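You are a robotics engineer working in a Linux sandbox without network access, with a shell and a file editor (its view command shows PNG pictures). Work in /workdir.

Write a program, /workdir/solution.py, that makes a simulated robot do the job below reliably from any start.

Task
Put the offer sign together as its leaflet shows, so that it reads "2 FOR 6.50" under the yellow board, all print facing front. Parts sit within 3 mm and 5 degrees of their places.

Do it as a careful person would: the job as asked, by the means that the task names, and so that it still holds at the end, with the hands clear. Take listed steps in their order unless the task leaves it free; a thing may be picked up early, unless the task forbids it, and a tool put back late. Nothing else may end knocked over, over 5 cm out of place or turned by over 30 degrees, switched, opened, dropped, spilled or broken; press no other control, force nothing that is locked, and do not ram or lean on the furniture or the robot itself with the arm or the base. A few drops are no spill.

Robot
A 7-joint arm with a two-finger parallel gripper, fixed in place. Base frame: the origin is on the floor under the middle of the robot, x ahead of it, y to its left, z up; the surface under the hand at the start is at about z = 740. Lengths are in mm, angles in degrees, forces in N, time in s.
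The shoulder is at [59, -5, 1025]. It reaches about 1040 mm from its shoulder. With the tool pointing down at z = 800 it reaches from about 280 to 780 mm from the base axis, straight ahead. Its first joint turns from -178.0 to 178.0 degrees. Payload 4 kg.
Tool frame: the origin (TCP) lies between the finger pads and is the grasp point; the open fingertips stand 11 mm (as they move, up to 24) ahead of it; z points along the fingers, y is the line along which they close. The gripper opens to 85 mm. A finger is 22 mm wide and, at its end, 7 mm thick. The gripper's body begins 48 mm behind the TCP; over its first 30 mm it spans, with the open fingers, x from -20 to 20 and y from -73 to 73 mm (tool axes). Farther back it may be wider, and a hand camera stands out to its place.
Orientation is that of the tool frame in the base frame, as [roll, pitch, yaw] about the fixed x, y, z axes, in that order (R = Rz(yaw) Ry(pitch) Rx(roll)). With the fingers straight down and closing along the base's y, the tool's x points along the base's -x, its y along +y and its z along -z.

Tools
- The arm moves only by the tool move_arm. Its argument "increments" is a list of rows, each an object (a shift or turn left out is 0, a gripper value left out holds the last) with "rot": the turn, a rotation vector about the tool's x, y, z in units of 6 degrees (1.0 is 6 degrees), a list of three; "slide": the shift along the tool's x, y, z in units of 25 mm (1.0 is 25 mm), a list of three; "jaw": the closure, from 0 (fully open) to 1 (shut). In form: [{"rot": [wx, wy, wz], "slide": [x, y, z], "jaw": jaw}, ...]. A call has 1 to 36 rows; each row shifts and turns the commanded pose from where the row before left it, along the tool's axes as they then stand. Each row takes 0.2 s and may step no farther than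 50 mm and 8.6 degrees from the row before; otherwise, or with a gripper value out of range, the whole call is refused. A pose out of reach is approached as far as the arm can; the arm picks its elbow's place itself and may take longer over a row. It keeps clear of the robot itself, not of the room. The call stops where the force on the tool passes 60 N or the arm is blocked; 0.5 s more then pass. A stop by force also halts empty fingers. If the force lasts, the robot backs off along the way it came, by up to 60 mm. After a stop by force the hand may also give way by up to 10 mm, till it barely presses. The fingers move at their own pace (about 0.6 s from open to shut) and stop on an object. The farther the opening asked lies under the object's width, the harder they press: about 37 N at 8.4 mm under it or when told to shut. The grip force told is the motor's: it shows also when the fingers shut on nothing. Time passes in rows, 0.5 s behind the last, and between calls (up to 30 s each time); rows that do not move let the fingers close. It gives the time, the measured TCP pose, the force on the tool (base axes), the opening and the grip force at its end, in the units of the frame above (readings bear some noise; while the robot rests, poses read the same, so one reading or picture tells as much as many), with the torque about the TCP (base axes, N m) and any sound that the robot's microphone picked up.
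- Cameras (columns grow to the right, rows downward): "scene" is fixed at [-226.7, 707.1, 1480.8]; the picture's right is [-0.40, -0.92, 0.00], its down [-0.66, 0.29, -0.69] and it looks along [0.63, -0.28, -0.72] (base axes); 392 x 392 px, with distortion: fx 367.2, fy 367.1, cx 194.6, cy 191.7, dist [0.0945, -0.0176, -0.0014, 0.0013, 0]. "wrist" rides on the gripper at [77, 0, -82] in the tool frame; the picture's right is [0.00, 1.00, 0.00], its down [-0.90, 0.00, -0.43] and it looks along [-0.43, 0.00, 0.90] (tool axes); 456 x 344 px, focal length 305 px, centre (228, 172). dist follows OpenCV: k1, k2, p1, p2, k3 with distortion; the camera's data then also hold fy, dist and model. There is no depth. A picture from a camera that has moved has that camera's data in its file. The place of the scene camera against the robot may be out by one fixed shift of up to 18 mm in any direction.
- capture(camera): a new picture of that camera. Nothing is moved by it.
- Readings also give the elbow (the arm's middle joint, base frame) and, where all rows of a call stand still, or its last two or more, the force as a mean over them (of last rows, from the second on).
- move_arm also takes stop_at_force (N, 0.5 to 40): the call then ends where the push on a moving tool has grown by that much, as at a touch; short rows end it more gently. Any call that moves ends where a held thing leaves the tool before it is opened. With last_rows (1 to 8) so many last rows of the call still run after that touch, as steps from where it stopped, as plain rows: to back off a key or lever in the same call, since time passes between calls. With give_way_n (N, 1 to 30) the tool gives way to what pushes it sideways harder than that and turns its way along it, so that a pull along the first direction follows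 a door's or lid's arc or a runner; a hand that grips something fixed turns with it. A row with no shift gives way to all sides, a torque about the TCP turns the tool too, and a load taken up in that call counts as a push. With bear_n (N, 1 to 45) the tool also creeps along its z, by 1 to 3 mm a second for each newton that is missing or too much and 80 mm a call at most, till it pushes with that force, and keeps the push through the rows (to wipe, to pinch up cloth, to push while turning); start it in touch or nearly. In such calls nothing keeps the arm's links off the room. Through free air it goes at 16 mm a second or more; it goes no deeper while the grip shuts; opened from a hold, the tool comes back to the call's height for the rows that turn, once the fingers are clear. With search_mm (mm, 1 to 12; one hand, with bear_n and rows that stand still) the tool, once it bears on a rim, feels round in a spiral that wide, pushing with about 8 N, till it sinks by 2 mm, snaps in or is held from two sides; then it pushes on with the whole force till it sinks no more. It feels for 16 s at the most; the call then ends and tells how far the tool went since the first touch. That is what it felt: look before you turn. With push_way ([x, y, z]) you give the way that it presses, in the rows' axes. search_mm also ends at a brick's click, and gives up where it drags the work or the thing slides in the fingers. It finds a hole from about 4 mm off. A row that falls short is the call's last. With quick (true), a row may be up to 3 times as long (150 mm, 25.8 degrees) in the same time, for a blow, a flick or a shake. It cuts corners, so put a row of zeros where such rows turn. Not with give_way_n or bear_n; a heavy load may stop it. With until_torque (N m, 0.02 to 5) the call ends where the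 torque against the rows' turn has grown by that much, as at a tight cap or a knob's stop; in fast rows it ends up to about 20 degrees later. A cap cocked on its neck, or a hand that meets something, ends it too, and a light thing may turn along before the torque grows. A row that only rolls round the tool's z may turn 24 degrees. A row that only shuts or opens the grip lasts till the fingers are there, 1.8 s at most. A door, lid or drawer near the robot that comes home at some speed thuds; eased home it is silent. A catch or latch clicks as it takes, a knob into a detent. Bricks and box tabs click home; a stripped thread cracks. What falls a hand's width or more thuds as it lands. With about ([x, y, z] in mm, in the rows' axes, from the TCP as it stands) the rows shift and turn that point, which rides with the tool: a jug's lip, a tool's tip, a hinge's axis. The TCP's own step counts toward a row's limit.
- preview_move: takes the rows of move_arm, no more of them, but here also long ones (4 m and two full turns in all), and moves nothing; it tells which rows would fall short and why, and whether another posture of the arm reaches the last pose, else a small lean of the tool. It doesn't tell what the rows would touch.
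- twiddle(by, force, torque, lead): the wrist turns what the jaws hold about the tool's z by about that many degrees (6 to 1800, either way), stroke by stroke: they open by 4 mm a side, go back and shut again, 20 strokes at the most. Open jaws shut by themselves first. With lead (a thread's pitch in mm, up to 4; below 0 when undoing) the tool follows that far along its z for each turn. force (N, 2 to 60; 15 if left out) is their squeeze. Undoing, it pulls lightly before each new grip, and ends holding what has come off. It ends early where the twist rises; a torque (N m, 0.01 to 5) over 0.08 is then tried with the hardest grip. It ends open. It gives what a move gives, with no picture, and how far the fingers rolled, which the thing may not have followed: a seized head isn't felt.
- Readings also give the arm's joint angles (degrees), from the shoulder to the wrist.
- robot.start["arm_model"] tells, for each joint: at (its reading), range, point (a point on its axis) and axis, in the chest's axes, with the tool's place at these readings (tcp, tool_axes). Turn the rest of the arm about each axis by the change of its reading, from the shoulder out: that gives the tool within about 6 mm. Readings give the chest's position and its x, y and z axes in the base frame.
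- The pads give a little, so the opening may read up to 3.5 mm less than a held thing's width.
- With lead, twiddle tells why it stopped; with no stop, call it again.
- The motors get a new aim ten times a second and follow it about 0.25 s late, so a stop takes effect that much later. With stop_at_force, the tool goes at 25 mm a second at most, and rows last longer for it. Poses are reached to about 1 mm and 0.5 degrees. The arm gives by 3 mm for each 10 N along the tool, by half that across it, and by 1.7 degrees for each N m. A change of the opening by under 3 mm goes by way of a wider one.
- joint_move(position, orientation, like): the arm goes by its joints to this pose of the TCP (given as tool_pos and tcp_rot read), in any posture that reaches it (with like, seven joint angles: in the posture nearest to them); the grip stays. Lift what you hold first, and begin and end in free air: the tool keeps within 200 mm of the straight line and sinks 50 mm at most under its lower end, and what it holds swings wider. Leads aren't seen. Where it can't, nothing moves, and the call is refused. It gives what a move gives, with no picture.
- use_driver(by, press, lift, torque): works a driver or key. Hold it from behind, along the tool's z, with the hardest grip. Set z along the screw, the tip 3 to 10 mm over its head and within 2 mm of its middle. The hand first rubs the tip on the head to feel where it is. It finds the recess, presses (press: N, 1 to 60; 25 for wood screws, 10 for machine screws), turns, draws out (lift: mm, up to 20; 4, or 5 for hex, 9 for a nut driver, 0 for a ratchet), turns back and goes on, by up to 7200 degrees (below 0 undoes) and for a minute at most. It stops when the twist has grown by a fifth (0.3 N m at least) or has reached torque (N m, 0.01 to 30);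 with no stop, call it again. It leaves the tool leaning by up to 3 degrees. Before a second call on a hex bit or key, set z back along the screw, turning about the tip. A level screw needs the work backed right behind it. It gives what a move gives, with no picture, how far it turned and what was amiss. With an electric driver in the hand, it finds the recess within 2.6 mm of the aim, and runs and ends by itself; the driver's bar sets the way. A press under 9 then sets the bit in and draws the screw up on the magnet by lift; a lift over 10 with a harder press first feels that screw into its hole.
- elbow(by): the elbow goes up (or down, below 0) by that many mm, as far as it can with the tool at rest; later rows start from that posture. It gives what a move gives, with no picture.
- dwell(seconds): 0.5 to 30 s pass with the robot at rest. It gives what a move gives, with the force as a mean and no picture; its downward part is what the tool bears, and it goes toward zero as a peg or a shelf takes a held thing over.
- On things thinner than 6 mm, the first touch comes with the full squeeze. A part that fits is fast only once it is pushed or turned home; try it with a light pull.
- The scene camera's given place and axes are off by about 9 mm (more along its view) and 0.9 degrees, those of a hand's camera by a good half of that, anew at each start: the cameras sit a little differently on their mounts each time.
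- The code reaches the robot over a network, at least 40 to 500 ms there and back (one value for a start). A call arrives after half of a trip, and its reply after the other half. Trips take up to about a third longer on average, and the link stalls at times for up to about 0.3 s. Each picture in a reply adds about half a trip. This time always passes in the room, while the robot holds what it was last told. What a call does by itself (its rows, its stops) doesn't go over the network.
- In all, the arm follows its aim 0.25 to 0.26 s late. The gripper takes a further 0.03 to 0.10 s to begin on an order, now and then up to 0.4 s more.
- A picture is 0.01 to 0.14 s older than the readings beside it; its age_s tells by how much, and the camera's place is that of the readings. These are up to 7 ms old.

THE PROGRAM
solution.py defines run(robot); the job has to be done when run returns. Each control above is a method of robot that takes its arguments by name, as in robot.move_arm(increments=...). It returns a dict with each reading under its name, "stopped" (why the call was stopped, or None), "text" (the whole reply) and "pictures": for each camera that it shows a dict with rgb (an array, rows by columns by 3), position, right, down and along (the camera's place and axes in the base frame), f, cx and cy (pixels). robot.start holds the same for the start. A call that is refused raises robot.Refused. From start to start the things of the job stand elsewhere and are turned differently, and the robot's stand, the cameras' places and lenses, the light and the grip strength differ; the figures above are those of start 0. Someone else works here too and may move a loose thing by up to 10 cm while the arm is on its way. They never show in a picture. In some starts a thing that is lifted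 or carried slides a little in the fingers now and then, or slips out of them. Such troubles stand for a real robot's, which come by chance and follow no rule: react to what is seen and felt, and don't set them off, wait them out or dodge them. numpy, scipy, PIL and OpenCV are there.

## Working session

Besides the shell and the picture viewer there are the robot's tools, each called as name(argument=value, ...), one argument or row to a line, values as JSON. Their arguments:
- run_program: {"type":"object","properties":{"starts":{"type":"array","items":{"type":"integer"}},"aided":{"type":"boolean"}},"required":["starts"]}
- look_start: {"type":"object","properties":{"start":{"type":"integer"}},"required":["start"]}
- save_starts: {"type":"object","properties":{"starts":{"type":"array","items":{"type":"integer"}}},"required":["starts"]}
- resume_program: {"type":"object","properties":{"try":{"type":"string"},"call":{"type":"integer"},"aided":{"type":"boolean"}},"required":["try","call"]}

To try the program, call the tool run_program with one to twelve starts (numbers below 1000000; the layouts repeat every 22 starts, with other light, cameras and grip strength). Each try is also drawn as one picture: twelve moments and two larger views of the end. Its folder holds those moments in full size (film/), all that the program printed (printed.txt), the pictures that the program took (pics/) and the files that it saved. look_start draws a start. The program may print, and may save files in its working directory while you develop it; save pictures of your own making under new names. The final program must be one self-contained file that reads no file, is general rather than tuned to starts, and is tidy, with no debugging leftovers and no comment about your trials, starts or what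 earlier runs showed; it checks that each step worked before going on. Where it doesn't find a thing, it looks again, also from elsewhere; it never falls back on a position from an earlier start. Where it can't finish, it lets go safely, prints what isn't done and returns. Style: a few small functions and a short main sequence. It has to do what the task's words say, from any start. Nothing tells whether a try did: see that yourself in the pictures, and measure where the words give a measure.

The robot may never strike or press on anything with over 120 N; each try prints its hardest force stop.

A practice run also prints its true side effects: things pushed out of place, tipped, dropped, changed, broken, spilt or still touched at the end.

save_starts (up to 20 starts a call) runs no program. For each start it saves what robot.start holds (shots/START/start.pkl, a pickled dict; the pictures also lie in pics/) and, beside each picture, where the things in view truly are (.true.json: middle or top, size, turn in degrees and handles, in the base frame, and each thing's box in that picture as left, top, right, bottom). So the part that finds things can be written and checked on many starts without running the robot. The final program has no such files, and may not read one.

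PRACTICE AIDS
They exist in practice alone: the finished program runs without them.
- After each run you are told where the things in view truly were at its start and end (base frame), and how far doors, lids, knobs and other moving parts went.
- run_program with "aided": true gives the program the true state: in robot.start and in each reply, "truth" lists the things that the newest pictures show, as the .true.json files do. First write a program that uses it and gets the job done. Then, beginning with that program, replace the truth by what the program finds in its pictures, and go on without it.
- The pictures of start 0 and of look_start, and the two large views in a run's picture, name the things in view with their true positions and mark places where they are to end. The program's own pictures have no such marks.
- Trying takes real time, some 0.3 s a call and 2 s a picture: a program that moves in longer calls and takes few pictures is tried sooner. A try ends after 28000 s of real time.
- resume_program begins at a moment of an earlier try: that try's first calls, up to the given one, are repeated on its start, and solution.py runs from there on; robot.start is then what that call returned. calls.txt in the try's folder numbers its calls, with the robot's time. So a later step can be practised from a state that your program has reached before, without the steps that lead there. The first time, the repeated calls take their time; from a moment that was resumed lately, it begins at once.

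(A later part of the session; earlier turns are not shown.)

```bash
cd /workdir && cat src/5_bench.py src/4_arm.py
```

```text
# ---------------------------------------------------------------- the table

class Bench:
    """What is known of the things on the table, and ways of moving and looking among them.

    held lists the part in the hand, posed in the tool frame; left is that part where it left the hand.
    before lists what stood about at the last pick; fresh tells that there was no pick since the survey.
    parked lists what the hand stood on the table; slack is how far the last block stands beyond its place.
    swing moves all viewpoints a little, so that a second try sees things from elsewhere.
    """

    def __init__(self, robot):
        self.robot, self.arm, self.mount, self.tint, self.swing = robot, Arm(robot), pose(), None, 0
        self.things, self.before, self.views, self.area, self.fresh = [], [], [], [], False
        self.held, self.grasp, self.left, self.parked = [], None, None, []
        self.sign, self.seated, self.heading, self.slack = FOOT, [TOWER_ON_FOOT], np.zeros(3), 0.0
        scene = robot.start["pictures"]["scene"]
        eye, along = np.array(scene["position"]), np.array(scene["along"])
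        middle = eye + along * (TABLE - eye[2]) / along[2]
        self.ahead = np.clip(bearing(middle - self.arm.shoulder), 10 - SWEEP, SWEEP - 10)

    def all(self, *shapes):
        return [thing for thing in self.things if thing.shape in shapes]

    def the(self, shape):
        if not self.all(shape):
            raise Trouble(f"no {shape.name} is in sight")
        return self.all(shape)[0]

    def update(self, old, *new):
        self.things = [thing for thing in self.things if thing is not old] + list(new)

    def around(self, *things):
        """Whatever else is on the table or in the hand."""
        return [t for t in self.things if t not in things] + [t.moved(self.arm.tool) for t in self.held]

    def near_side(self, thing):
        """The bearing of that long side of the thing which faces the robot."""
        return bearing(thing.T[:, 1] * np.sign(thing.T[:3, 1] @ (self.arm.shoulder - thing.centre)))

    def loaded_hand(self, T):
        return [hand_at(T, self.arm.opening)] + [part.moved(T) for part in self.held]

    def clearance(self, moving, ignore=None):
        """The least gap, up to 40 mm, between the moving things and those on the table."""
        points, solids = np.vstack([t.points for t in moving]), np.vstack([t.solids for t in moving])
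        gaps = [40]
        for thing in self.things:
            near = (abs(apply(inv(thing.T), points) - thing.shape.centre) < thing.shape.size / 2 + 45).all(1)
            if near.any() and thing is not ignore:
                gaps += [distance(points[near], thing.solids).min(), distance(thing.points[::2], solids).min()]
        return min(gaps)

    def route(self, goal):
        """Up, across and down: above the height of the blocks, and clear of all taller things."""
        arm = self.arm
        for z in np.arange(min(arm.aim[2, 3], goal[2, 3], TABLE + 400), TABLE + 480, 10):
            start, end = arm.raised(arm.aim, z), arm.raised(goal, z)
            if all(min(t.height for t in moving) > 56 and self.clearance(moving) > 20
                   for moving in map(self.loaded_hand, arm.between(start, end, 20))):
                break
        return start, end, goal

    def travel(self, goal):
        self.arm.raise_elbow()
        try:
            self.arm.go(*self.route(goal))
        except Trouble:
            if not self.arm.cramped:
                raise
            self.arm.untangle(self.overview(self.ahead))
            self.arm.go(*self.route(goal))

    def snap(self):
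        return View(self.robot.capture(camera="wrist")["pictures"]["wrist"], self.arm.opening, self.mount, self.tint)

    def look_from(self, T):
        self.travel(T)
        if not self.held and self.arm.opening < OPEN - 3:
            self.arm.grip(OPEN)
        return self.snap()

    def holding(self):
        """Whether the part is still between the fingers."""
        if self.held and not 0.5 < self.arm.opening / self.grasp.width < 1.6:
            self.left = self.held.pop().moved(self.arm.tool)
        return bool(self.held)

    def measure(self, view, thing, span, frame=None, hiding=()):
        """Update the thing's pose from this picture."""
        seen = track(view, thing, span, [*self.around(thing), *hiding], frame)
        if seen.score < 0.4:
            raise Trouble(f"the {thing.shape.name} is not where it was")
        self.update(thing, seen)
        return seen

    def look_at(self, target, sides, slants=(25, 12, 0), away=230):
        """A picture of the target from the first slant and side that the hand can get to."""
        def effort(T):
            tilt, twist = np.degrees(np.arccos(min(-T[2, 2], 1))), abs(self.arm.last_joint(T))
            return 3 * tilt + 2 * max(twist - 150, 0) + 2 * len(self.arm.between(self.arm.aim, T, 50))

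        from_robot = [(slant, bearing(self.arm.shoulder - target)) for slant in (10, 25, 40)]
        for slant, side in [*product(slants, sides), *from_robot]:
            eye = pose(target) @ spin(side + self.swing) @ pose(turn=(0, slant, 0)) @ up(away + self.swing) @ DOWN
            poses = [eye @ spin(roll) @ pose(turn=(pitch, 0, 0)) @ inv(CAMERA)
                     for roll, pitch in product(range(0, 360, 15), (-3, 14))]
            for T in sorted(filter(self.arm.reaches, poses), key=effort):
                if T[2, 2] < -0.65 and min(hand_at(T).height, self.clearance([hand_at(T)])) > 25:
                    return self.look_from(T)
        raise Trouble("there is no way to get a close look")

    def outward(self, azimuth, radius):
        """A frame on the table, its x pointing away from the robot."""
        return pose((*self.arm.shoulder[:2], TABLE), (0, 0, azimuth)) @ pose((radius, 0, 0))

    def overview(self, azimuth, lean=24):
        return self.outward(azimuth, 480) @ up(690) @ DOWN @ pose(turn=(0, lean, 0)) @ up(HAND)

    def survey(self):
        """Look over the table and note where everything stands."""
        right, left = np.clip([self.ahead - 48, self.ahead + 48], -SWEEP, SWEEP)
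        inset = abs(self.swing) / 4
        stations = zip(np.linspace(right + inset, left - inset, 9), [24, 4] * 5)
        views = [self.look_from(self.overview(*station)) for station in stations]
        self.tint = table_tint(views[2:-2])
        for view in views:
            view.tint = self.tint
        emptied = any(part and part.shape is BOARD for part in [self.left, *self.held, *self.seated])
        things = find(views, [self.sign], 1, [], self.heading)
        if not things and self.left and self.left.shape is BOARD:
            things = self.all(self.sign)  # A fallen board may cover the sign.
        things += find(views, [STAND if emptied else FULL_STAND], 1, things)
        if things:
            behind = pose((*things[-1].centre[:2], TABLE), (0, 0, bearing(things[-1].centre - self.arm.shoulder)))
            things.append(find_leaflet(views, behind @ pose((200, 0, 0), (0, 0, -90))))
        things += find(views, [RACK], 1, things)
        things += [post.moved(t.T) for t in things if t.shape is RACK and not emptied for post in POSTS_IN_RACK]
        things += find(views, BLOCKS, 7, things)
        if END not in [t.shape for t in self.seated + self.held]:
            things += find(views, [END], 1, things)
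        self.views, self.things, self.fresh = views, things, True
        self.area += [t.points[:, :2] for t in things if t.score > CERTAIN]

    def calibrate(self):
        """Find how the camera sits on its mount, from pictures of the foot taken from all sides."""
        foot = self.the(self.sign)
        side, others = bearing(foot.centre - self.arm.shoulder), self.around(foot)
        views = [self.look_at(foot.centre, [side + turn], away=270) for turn in (-135, -45, 45, 135)]
        foot, views[0].mount = max((fit_mount(views, foot.turned(spin(yaw)), others) for yaw in (0, 180)),
                                   key=lambda result: result[0].score)
        views += [self.look_at(TOWER_ON_FOOT.moved(foot.T).centre, [side + turn], away=200) for turn in (90, -90)]
        foot = fit(foot, views, foot.T, flat(5, 1), others, (5, 4, 3, 2, 2), (5, 5, 5, 0.6, 0.6, 0.6))
        if min(view.support(foot, others) for view in views) < 0.45:
            raise Trouble("the pictures of the foot do not agree")
        self.mount, self.heading, self.ahead = views[0].mount, foot.T[:3, 0], side
        self.survey()


# ---------------------------------------------------------------- the arm

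UPPER_ARM, FOREARM, HAND, REACH = 421.0, 314.0, 310.0, 729.0
SWEEP = 85.0  # Turned farther, the raised elbow comes near the robot's body.


class Arm:
    """Moves the tool to poses. aim is the pose last commanded."""

    def __init__(self, robot):
        start = robot.start
        self.robot, self.reply = robot, start
        self.shoulder = np.array(start["arm_model"]["point"][1]) @ start["chest axes"] + start["chest position"]
        self.aim = self.tool

    @property
    def tool(self):
        turn = Rotation.from_euler("xyz", self.reply["tcp_rot"], degrees=True)
        return pose(self.reply["tool_pos"], turn.as_rotvec(degrees=True))

    @property
    def opening(self):
        return float(np.clip(self.reply["gripper_width"], 0, OPEN))

    @property
    def cramped(self):
        """Whether the arm's own posture cut the last move short."""
        return "out of reach" in self.reply["text"] or "robot's body" in self.reply["text"]

    def wrist(self, T):
        return apply(T, (0, 0, -HAND)) - self.shoulder

    def posture(self, T):
        """With the elbow up: how far it stands out, and the forearm's direction."""
        wrist = self.wrist(T)
        span = min(norm(wrist), REACH)
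        along = (UPPER_ARM ** 2 - FOREARM ** 2 + span ** 2) / (2 * span)
        upward = unit((0, 0, wrist @ wrist) - wrist * wrist[2])
        elbow = unit(wrist) * along + upward * np.sqrt(max(UPPER_ARM ** 2 - along ** 2, 0))
        return elbow[:2] @ unit(wrist[:2]), unit(wrist - elbow)

    def last_joint(self, T):
        return bearing(self.posture(T)[1] @ T[:3, :3])

    def reaches(self, T):
        """Whether the pose is within the joints' ranges, with the wrist bent downward."""
        wrist, (elbow, forearm) = self.wrist(T), self.posture(T)
        downward = np.cross(unit(np.cross((0, 0, 1), wrist)), forearm)
        return (norm(wrist) <= REACH and norm(wrist[:2]) > 240 and elbow > 40 and abs(self.last_joint(T)) < 167
                and -0.35 < T[:3, 2] @ forearm < 0.9 and T[:3, 2] @ downward > 0.25)

    def raised(self, T, z):
        """The pose lifted to that height, and drawn in as far as the arm's reach demands."""
        T = up(max(z - T[2, 3], 0)) @ T
        wrist = self.wrist(T)
        excess = norm(wrist[:2]) - np.sqrt(max(REACH ** 2 - wrist[2] ** 2, 0))
        return pose(-max(excess, 0) * unit(wrist * (1, 1, 0))) @ T

    def between(self, start, goal, step):
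        """Poses from start to goal, rolling the way that the last joint allows."""
        def numbers(T, joint):
            roll, around = bearing((T[0, 0] - T[1, 1], T[1, 0] + T[0, 1])), bearing(self.wrist(T)) + joint
            return np.r_[T[:3, 3], turn_of(T @ DOWN @ spin(-roll)), around + wrap(roll - around)]

        now = self.reply["joint angles"][6] if np.allclose(start, self.aim) else 0
        first, last = now + wrap(self.last_joint(start) - now), self.last_joint(goal)
        if abs(wrap(last - first)) < 25:
            last = first + wrap(last - first)
        a, b = numbers(start, first), numbers(goal, last)
        count = int(max(norm((b - a)[:3]) / step, norm((b - a)[3:]) / 7)) + 2
        return [pose(n[:3], n[3:6]) @ spin(n[6]) @ DOWN for n in np.linspace(a, b, count)]

    def move(self, *goals, step=25, **options):
        """Go through the goals. Returns whether the arm got there without a stop."""
        poses = [self.aim]
        for goal in goals:
            if not np.allclose(goal, poses[-1]):
                poses += self.between(poses[-1], goal, step)[1:] + [goal]
        poses += poses[-1:] * 2
        rows = [{"slide": list(D[:3, 3] / 25), "rot": list(turn_of(D) / 6)}
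                for D in inv(poses[:-1]) @ poses[1:]]
        for first in range(0, len(rows), 36):
            self.reply = self.robot.move_arm(increments=rows[first:first + 36], **options)
            if self.reply["stopped"] or self.cramped:
                self.aim = self.tool
                return False
        error = inv(poses[-1]) @ self.tool
        trust = 0 if norm(self.reply["ft_force"]) > 3 else 0.4 if norm(error[:3, 3]) < 1.2 else 0.9
        self.aim = poses[-1] @ pose(trust * error[:3, 3], trust * turn_of(error))
        return True

    def go(self, *goals, **options):
        if not self.move(*goals, **options):
            raise Trouble(f"the arm stopped on its way ({self.reply['stopped'] or 'out of reach'})")

    def untangle(self, goal):
        """Go by the joints, high above the table, to the elbow-up posture of this pose."""
        self.move(self.raised(self.aim, TABLE + 350), stop_at_force=15)
        if self.tool[2, 3] < TABLE + 250:
            raise Trouble("the arm cannot get clear of the table")
        angles = Rotation.from_matrix(goal[:3, :3]).as_euler("xyz", degrees=True)
        self.reply = self.robot.joint_move(position=list(goal[:3, 3]), orientation=list(angles),
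                                           like=[bearing(self.wrist(goal)), 25, 0, 70, 0, 70, self.last_joint(goal)])
        self.aim = self.tool

    def raise_elbow(self):
        if abs(self.reply["joint angles"][2]) > 28:
            self.reply = self.robot.elbow(by=200)
            self.aim = self.tool

    def grip(self, opening):
        self.reply = self.robot.move_arm(increments=[{"jaw": 1 - min(opening, OPEN) / OPEN}, {}, {}])
```

```bash
cd /workdir && cat src/1_geometry.py && cat dev/dbg.py && cat dev/res505.py && ls runs 2>/dev/null | tail -15; ls
```

```text
"""Put the offer sign together: "2 FOR 6.50", end piece, two posts, yellow board.

Things are found by fitting their known shapes to the hand camera's pictures. Each part is
measured again in the hand, lowered into its joint under a force stop, and checked in place.
Poses are 4 x 4 matrices in the base frame; lengths are in mm, angles in degrees.
"""
from collections import namedtuple
from dataclasses import dataclass, replace
from functools import cached_property, lru_cache, partial
from itertools import combinations, product

import cv2
import numpy as np
from numpy.linalg import inv, norm
from scipy.ndimage import maximum_filter
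from scipy.spatial.transform import Rotation

TABLE = 740.0
OPEN = 85.0


class Trouble(Exception):
    """A step went wrong: look at the table again and retry."""


# ---------------------------------------------------------------- geometry

def pose(shift=(0, 0, 0), turn=(0, 0, 0)):
    T = np.eye(4)
    T[:3, :3] = Rotation.from_rotvec(turn, degrees=True).as_matrix()
    T[:3, 3] = shift
    return T


def spin(yaw):
    return pose(turn=(0, 0, yaw))


def up(height):
    return pose((0, 0, height))


def apply(T, points):
    return np.asarray(points, float) @ T[:3, :3].T + T[:3, 3]


def turn_of(T):
    return Rotation.from_matrix(T[:3, :3]).as_rotvec(degrees=True)


def bearing(v):
    return np.degrees(np.arctan2(v[1], v[0]))


def wrap(angle):
    return (angle + 180) % 360 - 180


def unit(v):
    return v / norm(v)


def ramp(x, zero, one):
    return np.clip((x - zero) / (one - zero), 0, 1)


def nudges(frame, span, steps):
    """A grid of motions: shifts along and turns about the frame's axes, up to span each way."""
    steps = np.int32(np.greater(span, 0) * steps)
    grid = np.array(list(product(*[np.arange(-n, n + 1) * s / max(n, 1) for s, n in zip(span, steps)])))
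    moves = np.tile(np.eye(4), (len(grid), 1, 1))
    moves[:, :3, :3] = Rotation.from_rotvec(grid[:, 3:], degrees=True).as_matrix()
    moves[:, :3, 3] = grid[:, :3]
    return frame @ moves @ inv(frame)


# A solid is convex and has eight corners: four below, four above.
FACES = np.array([(0, 1, 2, 3), (4, 5, 6, 7), (0, 1, 5, 4), (1, 2, 6, 5), (2, 3, 7, 6), (3, 0, 4, 7)])


def rect(x0, x1, y0, y1):
    return [(x0, y0), (x1, y0), (x1, y1), (x0, y1)]


def prism(outline, z0, z1, top=None):
    return np.array([(x, y, z0) for x, y in outline] + [(x, y, z1) for x, y in top or outline], float)


def box(x0, x1, y0, y1, z0, z1):
    return prism(rect(x0, x1, y0, y1), z0, z1)


def both(solid):
    return [solid, solid * (1, -1, 1)]


def planes(solids):
    corners = solids[:, FACES]
    middle = corners.mean(2)
    normal = np.cross(corners[:, :, 2] - corners[:, :, 0], corners[:, :, 3] - corners[:, :, 1])
    outward = np.sign(((middle - solids.mean(1)[:, None]) * normal).sum(-1))
    normal *= (outward / norm(normal, axis=-1))[..., None]
    return normal, (normal * middle).sum(-1)


def heights(points, solids):
    """How far each point lies outside each face of each solid: faces x solids x points."""
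    normal, offset = planes(solids)
    return normal.transpose(1, 0, 2) @ points.T - offset.T[..., None]


def distance(points, solids):
    return heights(points, solids).max(0).min(0)


def hidden(points, eye, solids):
    """Whether a solid lies between the eye and each point."""
    h = heights(np.vstack([points, eye]), solids) + 0.05
    a, b = h[..., :-1], h[..., -1:]
    crossing = a / np.where(abs(a - b) < 1e-9, 1e-9, a - b)
    enter = np.where(a > 0, np.where(b > 0, 2, crossing), 0).max(0)
    leave = np.where((b > 0) & (a <= 0), crossing, 1).min(0)
    return (enter < leave).any(0)


class Shape:
    """A union of solids, with points spaced along its outer edges."""

    def __init__(self, name, colours, solids, step=2.5):
        self.name, self.colours, self.solids, self.step = name, colours.split(), np.array(solids), step
        low, high = self.solids.min((0, 1)), self.solids.max((0, 1))
        self.centre, self.size = (low + high) / 2, high - low
        rows = []
        for corners, normal in zip(self.solids, planes(self.solids)[0]):
            for i, j in combinations(range(6), 2):
                shared = sorted(set(FACES[i]) & set(FACES[j]))
                if shared:
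                    a, b = corners[shared]
                    count = max(1, round(norm(b - a) / step))
                    rows += [(a + (b - a) * (k + 0.5) / count, unit(b - a), normal[i], normal[j])
                             for k in range(count)]
        point, along, n1, n2 = np.array(rows).transpose(1, 0, 2)
        outer = np.minimum(distance(point + 0.1 * n1 - 0.05 * n2, self.solids),
                           distance(point + 0.1 * n2 - 0.05 * n1, self.solids)) > 0
        self.points, self.along = point[outer], along[outer]

    @cached_property
    def cloud(self):
        """Points scattered in and closely around the shape."""
        random = np.random.default_rng(0)
        points = random.choice(self.points, 400)
        points[:100] = (points[:100] + points[100:200]) / 2
        return points + random.normal(0, 2 + self.size.max() / 30, points.shape)


# ---------------------------------------------------------------- the kit
# In a part's own axes x runs along the sign to the right, -y is its front and z is up.

def tongue(x):
    return [prism([(x - 5.2, -5.5), (x, -3.4), (x, 3.4), (x - 5.2, 5.5)], 3, 47)]


def lips(x, z0, z1):
    return both(prism([(x - 5.5, 6.5), (x, 3.9), (x, 11), (x - 5.5, 11)], z0, z1))


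def socket(x0, x1, middle, z0, z1):
    return [box(x0, middle - 5.35, -11, 11, z0, z1), box(middle + 5.35, x1, -11, 11, z0, z1),
            *both(box(middle - 5.35, middle + 5.35, 5.35, 11, z0, z1))]


def block(length):
    half = length / 2
    return Shape("block", "red", [box(-half, half - 5.5, -11, 11, 0, 50), *tongue(-half), *lips(half, 0, 50)])


def fingertip(opening):
    return np.sqrt(57 ** 2 - (opening / 2 - 6) ** 2) - 33


@lru_cache(None)
def hand_shape(opening):
    """Fingers, links, wrist and camera in the tool frame."""
    half, tip = opening / 2, fingertip(opening)
    return Shape("hand", "black", [
        *both(box(-11.5, 11.5, half, half + 8, tip - 38, tip)),
        *both(prism(rect(-20, 20, half + 1, half + 33), tip - 50, tip - 16, rect(-14, 14, half + 4, half + 17))),
        *both(prism(rect(-20, 20, 0, 60 + half * 0.3), -78, tip - 50, rect(-20, 20, half * 0.7, half + 33))),
        box(-45, 45, -45, 45, -340, -78), box(50, 112, -25, 25, -125, -68)], 8)


FIGURE, POINTED, WORD = block(34), block(44), block(58)
BLOCKS = (FIGURE, POINTED, WORD)
SHAPE_OF = {"2": FIGURE, "5": FIGURE, "0": FIGURE, "3": FIGURE, "6.": POINTED, "8.": POINTED, "FOR": WORD}
END = Shape("end piece", "black", socket(-13.9, 13.8, 1.9, 0, 50) + tongue(-13.9) + [box(-5, 9, -7, 7, 0, 18)])
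DOVETAILED = (*BLOCKS, END)
TOWER = Shape("tower", "black", socket(-14, 8.5, -2, 0, 50) + lips(14, 0, 50))
PLATE = Shape("foot", "black red", [box(-138.8, 138.8, -36, 36, 0, 12), *both(box(-138.8, 138.8, 12, 36, 12, 17)),
                                    box(131, 138.8, -12, 12, 12, 17), box(-138.8, -131, -12, 12, 12, 17)], 3)
TENON = 9.8
POST = Shape("post", "white", [prism(rect(-4, 4, -4, 4), 0, 3, rect(-4.9, 4.9, -4.9, 4.9)),
                               box(-4.9, 4.9, -4.9, 4.9, 3, 30), box(-7, 7, -7, 7, 30, 42),
                               box(-7, 0, -7, 7, 42, 105), *both(box(0, 7, 1.85, 7, 42, 100)),
                               *both(prism(rect(0, 7, 1.85, 7), 100, 105, rect(0, 7, 3.9, 7)))], 1.8)
BOARD = Shape("board", "yellow", [box(-117.5, 117.5, -1.5, 1.5, 0, 78)], 3)
RACK = Shape("rack", "wood", [box(-45, 45, -25, 25, 0, 30)], 3)
STAND = Shape("stand", "wood yellow", [box(-80, 80, -30, 30, 0, 22)], 4)
LEAFLET = Shape("leaflet", "white", [prism(rect(-210, 210, -96.5, -90), 0, 265, rect(-210, 210, 90, 96.5))], 7)
DOWN = pose(turn=(180, 0, 0))
SQUARE_TURNS = [pose(turn=turn) for turn in Rotation.create_group("O").as_rotvec(degrees=True)]


@dataclass(eq=False)
class Thing:
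    shape: Shape
    T: np.ndarray
    score: float = 0.0
    text: str = None

    @property
    def solids(self):
        return apply(self.T, self.shape.solids)

    @property
    def points(self):
        return apply(self.T, self.shape.points)

    @property
    def centre(self):
        return apply(self.T, self.shape.centre)

    @property
    def height(self):
        return self.solids[..., 2].min() - TABLE

    @property
    def upright(self):
        return self.T[2, 2] > 0.9

    def moved(self, motion):
        return replace(self, T=motion @ self.T)

    def turned(self, turn):
        """The thing turned about its own centre, in its own axes."""
        return replace(self, T=self.T @ pose(self.shape.centre) @ turn @ pose(-self.shape.centre))


def joined(shape, *parts):
    return Shape(shape.name, " ".join(shape.colours), np.vstack([shape.solids] + [p.solids for p in parts]),
                 shape.step)


def on_table(shape, spot, turn):
    thing = Thing(shape, turn)
    return thing.moved(pose((*(spot[:2] - thing.centre[:2]), -thing.height)))


def overlap(thing, others):
    """The share of the thing that would lie inside the others."""
    points = np.vstack([thing.points, (thing.points + thing.centre) / 2])
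    return sum((distance(points, other.solids) < 0).mean() for other in others)


def hand_at(T, opening=OPEN):
    return Thing(hand_shape(round(min(opening, OPEN))), T)


TOWER_ON_FOOT = Thing(TOWER, pose((-116.9, 0, 12)))
BOARD_IN_STAND = Thing(BOARD, up(6))
POSTS_IN_RACK = [Thing(POST, pose((x, 0, 6), (0, 0, -90))) for x in (-26, 26)]
FOOT, FULL_STAND = joined(PLATE, TOWER_ON_FOOT), joined(STAND, BOARD_IN_STAND)



# ================================================================ development only
import pickle as _pk, time as _tm
np.set_printoptions(precision=2, suppress=True, linewidth=200)
_LOG = open('log.txt', 'w') if __name__ != 'solution' else None
def _p(*a): print(*a, file=_LOG, flush=True)
_S = dict(n=0, bench=None, log=[])
def _nm(t): return (t.text or t.shape.name + ('%d' % (t.shape.size[0] - 5) if t.shape.name == 'block' else ''))
def _d(T): return '%s %s' % (T[:3, 3].round(1), turn_of(T).round(1))
def _pack(t): return (t.shape.name, t.shape.colours, t.shape.solids, t.shape.step, t.T.copy(), t.score, t.text)
def _wrap(owner, name, after=None, before=None):
    f = owner[name] if isinstance(owner, dict) else getattr(owner, name)
    def g(*a, **k):
        if before: before(*a, **k)
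        r = f(*a, **k)
        if after: after(r, *a, **k)
        return r
    if isinstance(owner, dict): owner[name] = g
    else: setattr(owner, name, g)
def _snap(self):
    r = self.robot.capture(camera="wrist"); _S['n'] += 1
    d = {**self.arm.reply, **r, 'mount': self.mount, 'tint': self.tint, 'things': [_pack(t) for t in self.things], 'held': [_pack(t.moved(self.arm.tool)) for t in self.held], 'ahead': self.ahead}
    _pk.dump(d, open('v%03d.pkl' % _S['n'], 'wb'))
    v = View(r["pictures"]["wrist"], self.arm.opening, self.mount, self.tint); v.n = _S['n']
    _p('  [pic %d call %d t=%.0f]' % (_S['n'], _S.get('calls', 0), self.arm.reply['clock']), 'q', np.array(self.arm.reply['joint angles']).round())
    return v
Bench.snap = _snap
def _moved(r, self, *goals, **k):
    e = inv(goals[-1]) @ self.tool
    if not r or k.get('stop_at_force') or norm(e[:3, 3]) > 4:
        _p('  move', r, k, 'err', _d(e), 'F', self.reply['ft_force'], 'Tq', self.reply['ft_torque'], 'w', self.reply['gripper_width'], (self.reply['stopped'] or '').replace('the force on the tool changed by as much as was asked','touch').split('; the comm')[0], 'call', _S.get('calls'))
    if not r and self.cramped: _p('  CRAMPED', np.round(self.reply['joint angles']), [l for l in self.reply['text'].split('\n') if 'reach' in l])
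_wrap(Arm, 'move', _moved)
_wrap(Bench, 'survey', lambda r, s, *a, **k: _p('SURVEY', '; '.join('%s %s %.0f %.2f' % (_nm(t), t.centre.round()[:2], bearing(t.T[:, 0]), t.score) for t in s.things)))
_wrap(globals(), 'fit_mount', lambda r, v, *a, **k: _p('MOUNT', _d(r[1]), 'score %.2f' % r[0].score, 'foot', _d(r[0].T)))
def _fitlog(tag):
    def f(r, view, thing, *a, **k):
        if _S.get('quiet'): return
        v = view[0] if isinstance(view, list) else view
        _S['log'].append((v.n, tag, _pack(r)))
        _p('   ', tag, _nm(r), '%.2f' % r.score, _d(inv(thing.T) @ r.T) if isinstance(thing, Thing) and tag in ('track', 'mate') else _d(r.T))
    return f
for _n in ('track', 'explain', 'read_block', 'read_board'): _wrap(globals(), _n, _fitlog(_n))
for _n in ('find', 'fit_mount'): _wrap(globals(), _n, lambda *a, **k: _S.update(quiet=False), lambda *a, **k: _S.update(quiet=True))
_wrap(globals(), 'bring', lambda r, b, s: (_p('DONE', s.name), _S.update(done=_S['calls'])), lambda b, s: (_S.update(step=s), _p('STEP', s.name, 'call', _S['calls'])))
_wrap(Bench, 'calibrate', lambda r, b: _p('MOUNT2', _d(b.mount)))
_wrap(globals(), 'plan', lambda r, b, s, t, f: _p('  PLAN', _nm(t), _d(t.T), 'w%.0f c%.1f ->' % (grasps(t.shape)[r[0]].width, f[r[0]]), r[1].func.__qualname__, _d(r[1].args[2]) if len(r[1].args) > 2 else 'joint %.0f' % bearing(r[1].args[1].place[:, 0])))
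def _picked(r, b, t, g, w):
    _p('  PICKED', _nm(t), 'grasp', _d(g.T), 'skew', _d(inv(t.T @ g.T) @ w.T), 'w', b.arm.opening, b.arm.reply['grasp_force'])
    if _S['step'].name in _DROPS: _DROPS.remove(_S['step'].name); _S['drop'] = True
_wrap(globals(), 'pick', _picked)
_wrap(globals(), 'sight_joint', lambda r, b, s: _p('    shift', (inv(b.the(b.sign).T @ s.place) @ r[1])[:3, 3], 'slack %.1f' % b.slack))
_wrap(globals(), 'release', before=lambda b: _p('  SEAT', _d(inv(b.the(b.sign).T @ _S['step'].place) @ b.arm.tool @ b.held[0].T)) if b.all(b.sign) and _S['step'].mates else 0)
_wrap(globals(), 'locate_in_joint', lambda r, b, s: _p('  CHECK', s.name, '%.2f %s' % (r.score, _d(pose(-s.shape.centre) @ inv(b.the(b.sign).T @ s.place) @ r.T @ pose(s.shape.centre))) if r else 'absent'))
_wrap(globals(), 'patches', lambda r, m, s, n: _p('  PATCHES near', n.round(), r[:5].round().tolist()))
def _fallen(r, m, s, spot, o):
    _p('  FALLEN', _nm(r), '%.2f' % r.score, 'pics', [v.n for v in m], r.centre, 'up', r.T[2, :3])
    _S['log'] += [(v.n, 'fallen', _pack(r)) for v in m]
    _pk.dump(([v.n for v in m], _pack(r), spot, [_pack(t) for t in o]), open('fallen%03d.pkl' % _S['n'], 'wb'))
_wrap(globals(), 'explain_fallen', _fallen)
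_DROPS = []
_ti = Trouble.__init__
def _tinit(s, *a): _ti(s, *a); _p('TROUBLE', *a, 'call', _S['calls'])
Trouble.__init__ = _tinit
_KEYS = ('stopped text clock tool_pos tcp_rot ft_force ft_torque gripper_width grasp_force elbow pictures truth').split() + ['joint angles', 'mean force', 'chest position', 'chest axes']
class _Robot:
    def __init__(s, r): s._r = r
    def __getattr__(s, n):
        a = getattr(s._r, n)
        if n in ('start', 'Refused'): return a
        def f(**k):
            _S['calls'] = _S.get('calls', 0) + 1
            if _S['calls'] - _S.get('done', 0) > 330: raise RuntimeError('too many calls')
            if _S.get('drop') and n == 'move_arm' and len(k['increments']) > 6:
                rows = k['increments']; rng = np.random.default_rng(int(abs(rows[3]['slide'][0] + rows[-4]['slide'][2]) * 1e9))
                m = rng.integers(1, len(rows) - 2); rows[m]['jaw'] = max(0, 1 - (_S['w'] + 6) / 85); _S['drop'] = False
                a(increments=rows[:m + 3]); r = a(increments=[{}, {'jaw': 1}, {}]); _S['calls'] += 1
                r['stopped'] = 'INJECTED the held thing left the tool'
            else: r = a(**k)
            _S['w'] = r.get('gripper_width', _S.get('w'))
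            if n in ('elbow', 'joint_move'): _p('  ' + n, np.array(r['joint angles']).round(), r['stopped'] or '')
            extra = {x: r[x] for x in r if x not in _KEYS and not x.startswith(('joints allow', 'stops so', 'taken', 'stopped in', 'out of reach'))}
            if extra: _p('  EXTRA', n, _S['calls'], extra)
            return r
        return f
_run = run
def run(robot):
    t = _tm.process_time()
    try: _run(_Robot(robot))
    except Exception as e:
        import traceback; _p(traceback.format_exc()); print('EXC', repr(e))
    finally:
        _pk.dump(_S['log'], open('fits.pkl', 'wb'))
        import resource; _p('END cpu %.0f pics %d calls %d rss %d' % (_tm.process_time() - t, _S['n'], _S['calls'], resource.getrusage(0).ru_maxrss / 1e3))
_SETS = None
_run2 = run
def run(robot):
    if _SETS:
        k = int(abs(robot.start['pictures']['scene']['position'][0]) * 10) % len(_SETS); _DROPS.extend(_SETS[k]); _p('DROPS', _DROPS)
    _run2(robot)

_insert = insert
def insert(bench, step):
    if step.shape is not BOARD or 'cock' not in _DROPS: return _insert(bench, step)
    _DROPS.remove('cock'); seat, joint = sight_joint(bench, step); _p('INJECTED cock')
    goal = joint @ pose((-10, 0, 37), (0, 14, 0)); H = inv(bench.held[0].T)
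    bench.arm.move(goal @ up(75) @ H); bench.arm.move(goal @ H, step=2, stop_at_force=5)
    release(bench)
    return locate_in_joint(bench, step)

_sight = sight_joint
def sight_joint(bench, step):
    seat, joint = _sight(bench, step)
    if 'out:' + step.name not in _DROPS: return seat, joint
    _DROPS.remove('out:' + step.name); _p('INJECTED outside'); D = pose((7 + 3 * (step.name == '0'), 0, 0))
    return seat @ D, joint @ D

_sight2 = sight_joint
def sight_joint(bench, step):
    seat, joint = _sight2(bench, step)
    for k, x in ('side+', 3), ('side-', -2.6):
        if step.shape is BOARD and k in _DROPS: _DROPS.remove(k); _p('INJECTED', k); seat = seat @ pose((x, 0, 0))
    return seat, joint

_sight3 = sight_joint
def sight_joint(bench, step):
    seat, joint = _sight3(bench, step)
    for k, D in ('missR', pose((-2.5, -2.2, 0), (0, 0, -1.1))), ('missL', pose((-2, -6.5, 0), (0, 0, 1.2))):
        if step.shape is BOARD and k in _DROPS: _DROPS.remove(k); _p('INJECTED', k); joint = joint @ D
    return seat, joint
def _truth(bench):
    _p('  TRUE', [(t['name'][:5], t['centre'], t['yaw'], t['tilt']) for t in bench.robot.capture(camera='scene').get('truth', []) if t['name'][:6] in ('groove', 'offer ', 'end pi', 'sign f')])
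def _lean(bench):
    arm = bench.arm; home = bench.seated[-1].moved(bench.the(bench.sign).T); _p('INJECTED lean')
    way = min((approach(bench, bench.the(bench.sign), home.T, g) for g in grasps(POST)), key=lambda w: w.cost)
    arm.grip(way.opening); bench.travel(way.T @ BACK); arm.go(way.T); arm.grip(0)
    P = home.T @ pose((-10, 0, -8))
    arm.move(P @ pose(turn=(0, -5.5, 0)) @ inv(P) @ arm.aim, step=1, stop_at_force=10)
    arm.grip(way.opening); arm.go(arm.aim @ BACK, step=10); _truth(bench)
_wrap(globals(), 'set_in', lambda r, b, s: _lean(b) if s.name == 'right post' and 'lean' in _DROPS else 0)
_wrap(globals(), 'straighten_post', lambda r, b: (_p('  STRAIGHTEN', r), _truth(b) if r else 0), lambda b: _truth(b))

def _run(robot):
    st = {**robot.move_arm(increments=[{}]), 'arm_model': {'at': [-14.19, 22.02, -49.91, 92.36, 17.4, 73.77, 141.42], 'range': [[-175.0, 175.0], [-126.0, 126.0], [-175.0, 175.0], [2.0, 145.0], [-175.0, 175.0], [-117.0, 117.0], [-175.0, 175.0]], 'point': [[60.0, 0.0, -128.4], [58.7, -5.2, 0.0], [133.6, -30.7, 195.0], [206.6, -45.0, 391.9], [359.8, 84.8, 335.5], [439.2, 148.4, 305.9], [439.1, 148.5, 138.5]], 'axis': [[0.0, 0.0, 1.0], [0.2452, 0.9695, 0.0], [-0.3634, 0.0919, -0.9271], [-0.5296, 0.7983, 0.2868], [-0.7509, -0.5985, 0.2793], [-0.6234, 0.7819, -0.0004], [-0.0003, 0.0003, 1.0]], 'slides': [False, False, False, False, False, False, False], 'tcp': [439.2, 148.4, -3.6], 'tool_axes': [[-1.0, 0.0002, -0.0003], [0.0002, 1.0, -0.0003], [0.0003, -0.0003, -1.0]]}}
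    st['pictures'] = robot.capture(camera='scene')['pictures']
    robot.start = st
    bench = Bench(robot); steps = list(leaflet_steps())
    bench.seated += [Thing(s.shape, s.place) for s in steps[:-1]]
    bench.sign = joined(PLATE, *bench.seated); bench.heading = np.array([0.7, -0.7, 0]); bench.mount = np.array([[0.9999981845939044, 0.0011124533182817955, -0.0015470153554579384, -2.4038529577085943], [-0.001118748888395498, 0.9999910729747135, -0.004074600815573653, -6.643833404600589], [0.0015424687420147833, 0.0040763241402277444, 0.9999905021407371, 2.8852049617983706], [0.0, 0.0, 0.0, 1.0]]); bench.ahead = 64
    bench.things = [Thing(bench.sign, pose((300, 631, 740), (0, 0, -43))), Thing(STAND, pose((411, 644, 740), (0, 0, -49))), Thing(LEAFLET, pose((515, 803, 740), (0, 0, -55))), Thing(RACK, pose((507, 413, 740), (0, 0, -38)))]
    bench.left = placed(bench, steps[-1])
    persist(bench, set_in, steps[-1]); withdraw(bench)
041_start505
042_start505
043_start505
044_start600
044_start601
044_start602
044_start603
044_start604
044_start605
044_start606
044_start607
044_start608
044_start609
044_start610
044_start615
bak
build.sh
dev
pics
runs
shots
solution.py
src
start0
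```

```bash
cd /workdir && ls runs/044_start608 | head -20; cat runs/044_start608/printed.txt; tail -5 runs/044_start608/calls.txt; ls runs/044_start608/film; cat dev/r615.py; sed -n 1,140p src/2_vision.py
```

```text
calls.txt
film
film.png
pics
printed.txt
solution.py
Setback: the arm stopped on its way (stopped in row 8: the held thing left the tool; the commanded pose is now the measured one).
Setback: the part has slipped out of the fingers.
Setback: the fingers cannot get at the board.
Setback: the fingers cannot get at the board.
Setback: the fingers cannot get at the board.
Setback: the fingers cannot get at the board.
Setback: the fingers cannot get at the board.
Not in place: ['board']. Reason: the fingers cannot get at the board.
556 1434.5 s capture
557 1446.3 s elbow
558 1449.5 s move_arm
559 1449.7 s capture
560 1456.8 s move_arm
00_0s.png
01_68s.png
02_96s.png
03_172s.png
04_248s.png
05_352s.png
06_440s.png
07_645s.png
08_888s.png
09_1177s.png
10_1310s.png
11_1457s.png
import sys,json,glob; sys.path.insert(0,'/workdir')
from solution import *
from PIL import Image
np.set_printoptions(precision=2,suppress=True)
def loader(run):
    R='/workdir/runs/%s/pics/'%run
    ns=[int(f[-14:-11]) for f in sorted(glob.glob(R+'*wrist.json'))]
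    def V(i,opening=85,mount=pose()):
        n=ns[i]; d=json.load(open(R+'%03d_wrist.json'%n)); d['rgb']=np.array(Image.open(R+'%03d_wrist.png'%n).convert('RGB')); return View(d,opening,mount,tint[0])
    tint=[None]; tint[0]=table_tint([V(i) for i in range(3,8)]) if len(ns)>9 else None
    return V,ns
def mount_of(V,x,y,yaw):
    foot=Thing(FOOT,pose((x,y,740),(0,0,yaw))); views=[V(n) for n in range(10,16)]
    foot,views[0].mount=fit_mount(views[:4],foot,[])
    foot=fit(foot,views,foot.T,flat(5,1),[],(5,4,3,2,2),(5,5,5,.6,.6,.6)); return views[0].mount,foot
# ---------------------------------------------------------------- seeing

CAMERA = pose((77, 0, -81.6), (0, -25.5, 0)) @ spin(90)
SURE, CERTAIN = 0.48, 0.62
Edges = namedtuple("Edges", "points pixels normals lengths")


def blur(image, sigma):
    return cv2.GaussianBlur(np.float32(image), (0, 0), sigma)


def leading(things, count):
    return sorted(things, key=lambda thing: -thing.score)[:count]


def best(things):
    return leading(things, 1)[0]


def flat(shift, turn):
    return shift, shift, 0, 0, 0, turn


def sample(image, pixels):
    return cv2.remap(image, np.float32(pixels), None, cv2.INTER_LINEAR, borderMode=cv2.BORDER_REPLICATE)


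def tones(image):
    """Redness, blueness and lightness, as logarithms."""
    r, g, b = np.log(image + 8).transpose(2, 0, 1)
    return r - g, b - g, g


def table_tint(views):
    """The tones that fill most of the middle of these pictures."""
    rows, columns = np.array(views[0].image.shape[:2]) // 4
    return np.median([tones(view.image[rows:-rows, columns:-columns]) for view in views], axis=(0, 2, 3))


class View:
    """A picture of the hand camera. mount is the camera's error on its mount; tint is how the table looks to it."""

    def __init__(self, picture, opening, mount, tint):
        self.image, self.mount, self.tint = blur(picture["rgb"], 0.6), mount, tint
        self.focal, self.middle = picture["f"], np.array([picture["cx"], picture["cy"]]) - 0.5
        axes = np.column_stack([picture["right"], picture["down"], picture["along"]])
        self.given = pose(picture["position"], turn_of(axes))
        self.tool = self.given @ inv(CAMERA)
        self.fingers = apply(self.tool, hand_shape(round(opening)).solids[:6])

    @property
    def eye(self):
        return (self.given @ self.mount)[:3, 3]

    def project(self, points):
        p = apply(inv(self.given @ self.mount), points)
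        return self.focal * p[..., :2] / np.maximum(p[..., 2:], 1) + self.middle

    def project_moved(self, moves, points):
        return self.project(points @ moves[:, :3, :3].transpose(0, 2, 1) + moves[:, None, :3, 3])

    def point_at(self, pixel, z):
        ray = (self.given @ self.mount)[:3, :3] @ np.append((pixel - self.middle) / self.focal, 1)
        return self.eye + ray * (z - self.eye[2]) / min(ray[2], -0.01)

    def cover(self, solids):
        """Mask of the pixels that these solids cover, slightly widened."""
        mask = np.zeros(self.image.shape[:2], np.uint8)
        for corners in self.project(solids):
            cv2.fillConvexPoly(mask, cv2.convexHull(np.int32(np.round(corners))), 1)
        return np.float32(cv2.dilate(mask, np.ones((5, 5))))

    @cached_property
    def free(self):
        free = 1 - self.cover(self.fingers)
        free[[0, -1]] = free[:, [0, -1]] = 0
        return free

    @cached_property
    def masks(self):
        """How much each pixel looks like each material, judged against the table's own colour."""
        red, blue, light = tones(self.image) - self.tint[:, None, None]
        beige = (abs(red) < 0.17) & (abs(blue + 0.08) < 0.19) & (light > np.percentile(light, 35))
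        red, blue, light = (c - np.median(c[beige]) if beige.any() else c for c in (red, blue, light))
        masks = {
            "red": ramp(red, 0.15, 0.4) * ramp(blue + 0.35 * red, -0.11, 0.14),
            "black": ramp(3 * blue - light, 0.5, 0.9) * ramp(light, -0.05, -0.25) * ramp(abs(red), 0.35, 0.22),
            "wood": ramp(red - blue, 0.06, 0.2) * ramp(red, 0.45, 0.35) * ramp(blue, -0.6, -0.4),
            "yellow": ramp(blue, -0.3, -0.6),
            "white": ramp(blue - red, 0.07, 0.17) * ramp(light, -0.8, -0.5),
            "table": ramp(abs(red) + abs(blue), 0.17, 0.08) * ramp(light, -1.1, -0.7)}
        return {name: np.float32(mask) * self.free for name, mask in masks.items()}

    @cached_property
    def edge_field(self):
        """Edge strength, as a vector at twice the angle of the edge's normal."""
        image = np.log(blur(self.image, 0.8) + 25)
        gy, gx = np.gradient(image, axis=(0, 1))
        xx, yy, xy = (gx * gx).sum(2), (gy * gy).sum(2), (gx * gy).sum(2)
        return blur(np.dstack([xx - yy, 2 * xy]) / (xx + yy + 0.05 ** 2)[..., None], 0.7)

    def edges(self, thing, others=()):
        """The thing's edge points that this picture should show."""
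        shape = thing.shape
        points = apply(thing.T, shape.points)
        pixels = self.project(points)
        along = self.project(apply(thing.T, shape.points + shape.along)) - pixels
        scale = norm(along, axis=1)
        seen = ((pixels > 4) & (pixels < np.array(self.image.shape[1::-1]) - 5)).all(1)
        seen &= scale * norm(points - self.eye, axis=1) > 0.2 * self.focal
        solids = np.concatenate([thing.solids, self.fingers] + [other.solids for other in others])
        seen[seen] = ~hidden(points[seen], self.eye, solids)
        in_shadow = points[:, 2] < TABLE + 1
        lengths = scale * shape.step * np.where(in_shadow, 0.4, 1)
        return Edges(shape.points[seen], pixels[seen],
                     along[seen, ::-1] * (-1, 1) / scale[seen, None], lengths[seen])

    def nearest_steps(self, edges, reach):
        """For each edge point: how far along its normal the picture has a step, and how clear it is."""
        if not len(edges.points):
            return np.zeros(0), np.zeros(0)
        offsets = np.arange(-reach - 1.5, reach + 1.6, 0.5)
        across = edges.pixels[:, None] + offsets[:, None] * edges.normals[:, None]
        along = edges.normals[:, None, ::-1] * (-1, 1)
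        colour = sum(sample(self.image, across + k * along) for k in (-1.5, -0.5, 0.5, 1.5)) / 4
        slope = norm(colour[:, 4:] + colour[:, 3:-1] - colour[:, 1:-3] - colour[:, :-4], axis=2) / 3
        left, mid, right, offsets = slope[:, :-2], slope[:, 1:-1], slope[:, 2:], offsets[3:-3]
        merit = ((mid >= left) & (mid > right)) * mid / (mid + 15) * np.exp(-(offsets / reach) ** 2)
        best = np.arange(len(merit)), merit.argmax(1)
        left, mid, right, found = left[best], mid[best], right[best], merit[best] > 0
        fine = found * 0.25 * (right - left) / np.maximum(2 * mid - left - right, 1e-3)
        return offsets[best[1]] + fine, found * mid ** 2 / (mid ** 2 + 16)

    def support(self, thing, others=()):
        """The share of the thing's expected edges that the picture bears out."""
        edges = self.edges(thing, others)
        offset, clearness = self.nearest_steps(edges, 2)
        return edges.lengths @ (clearness * np.exp(-offset ** 2)) / (edges.lengths.sum() + 15)
```

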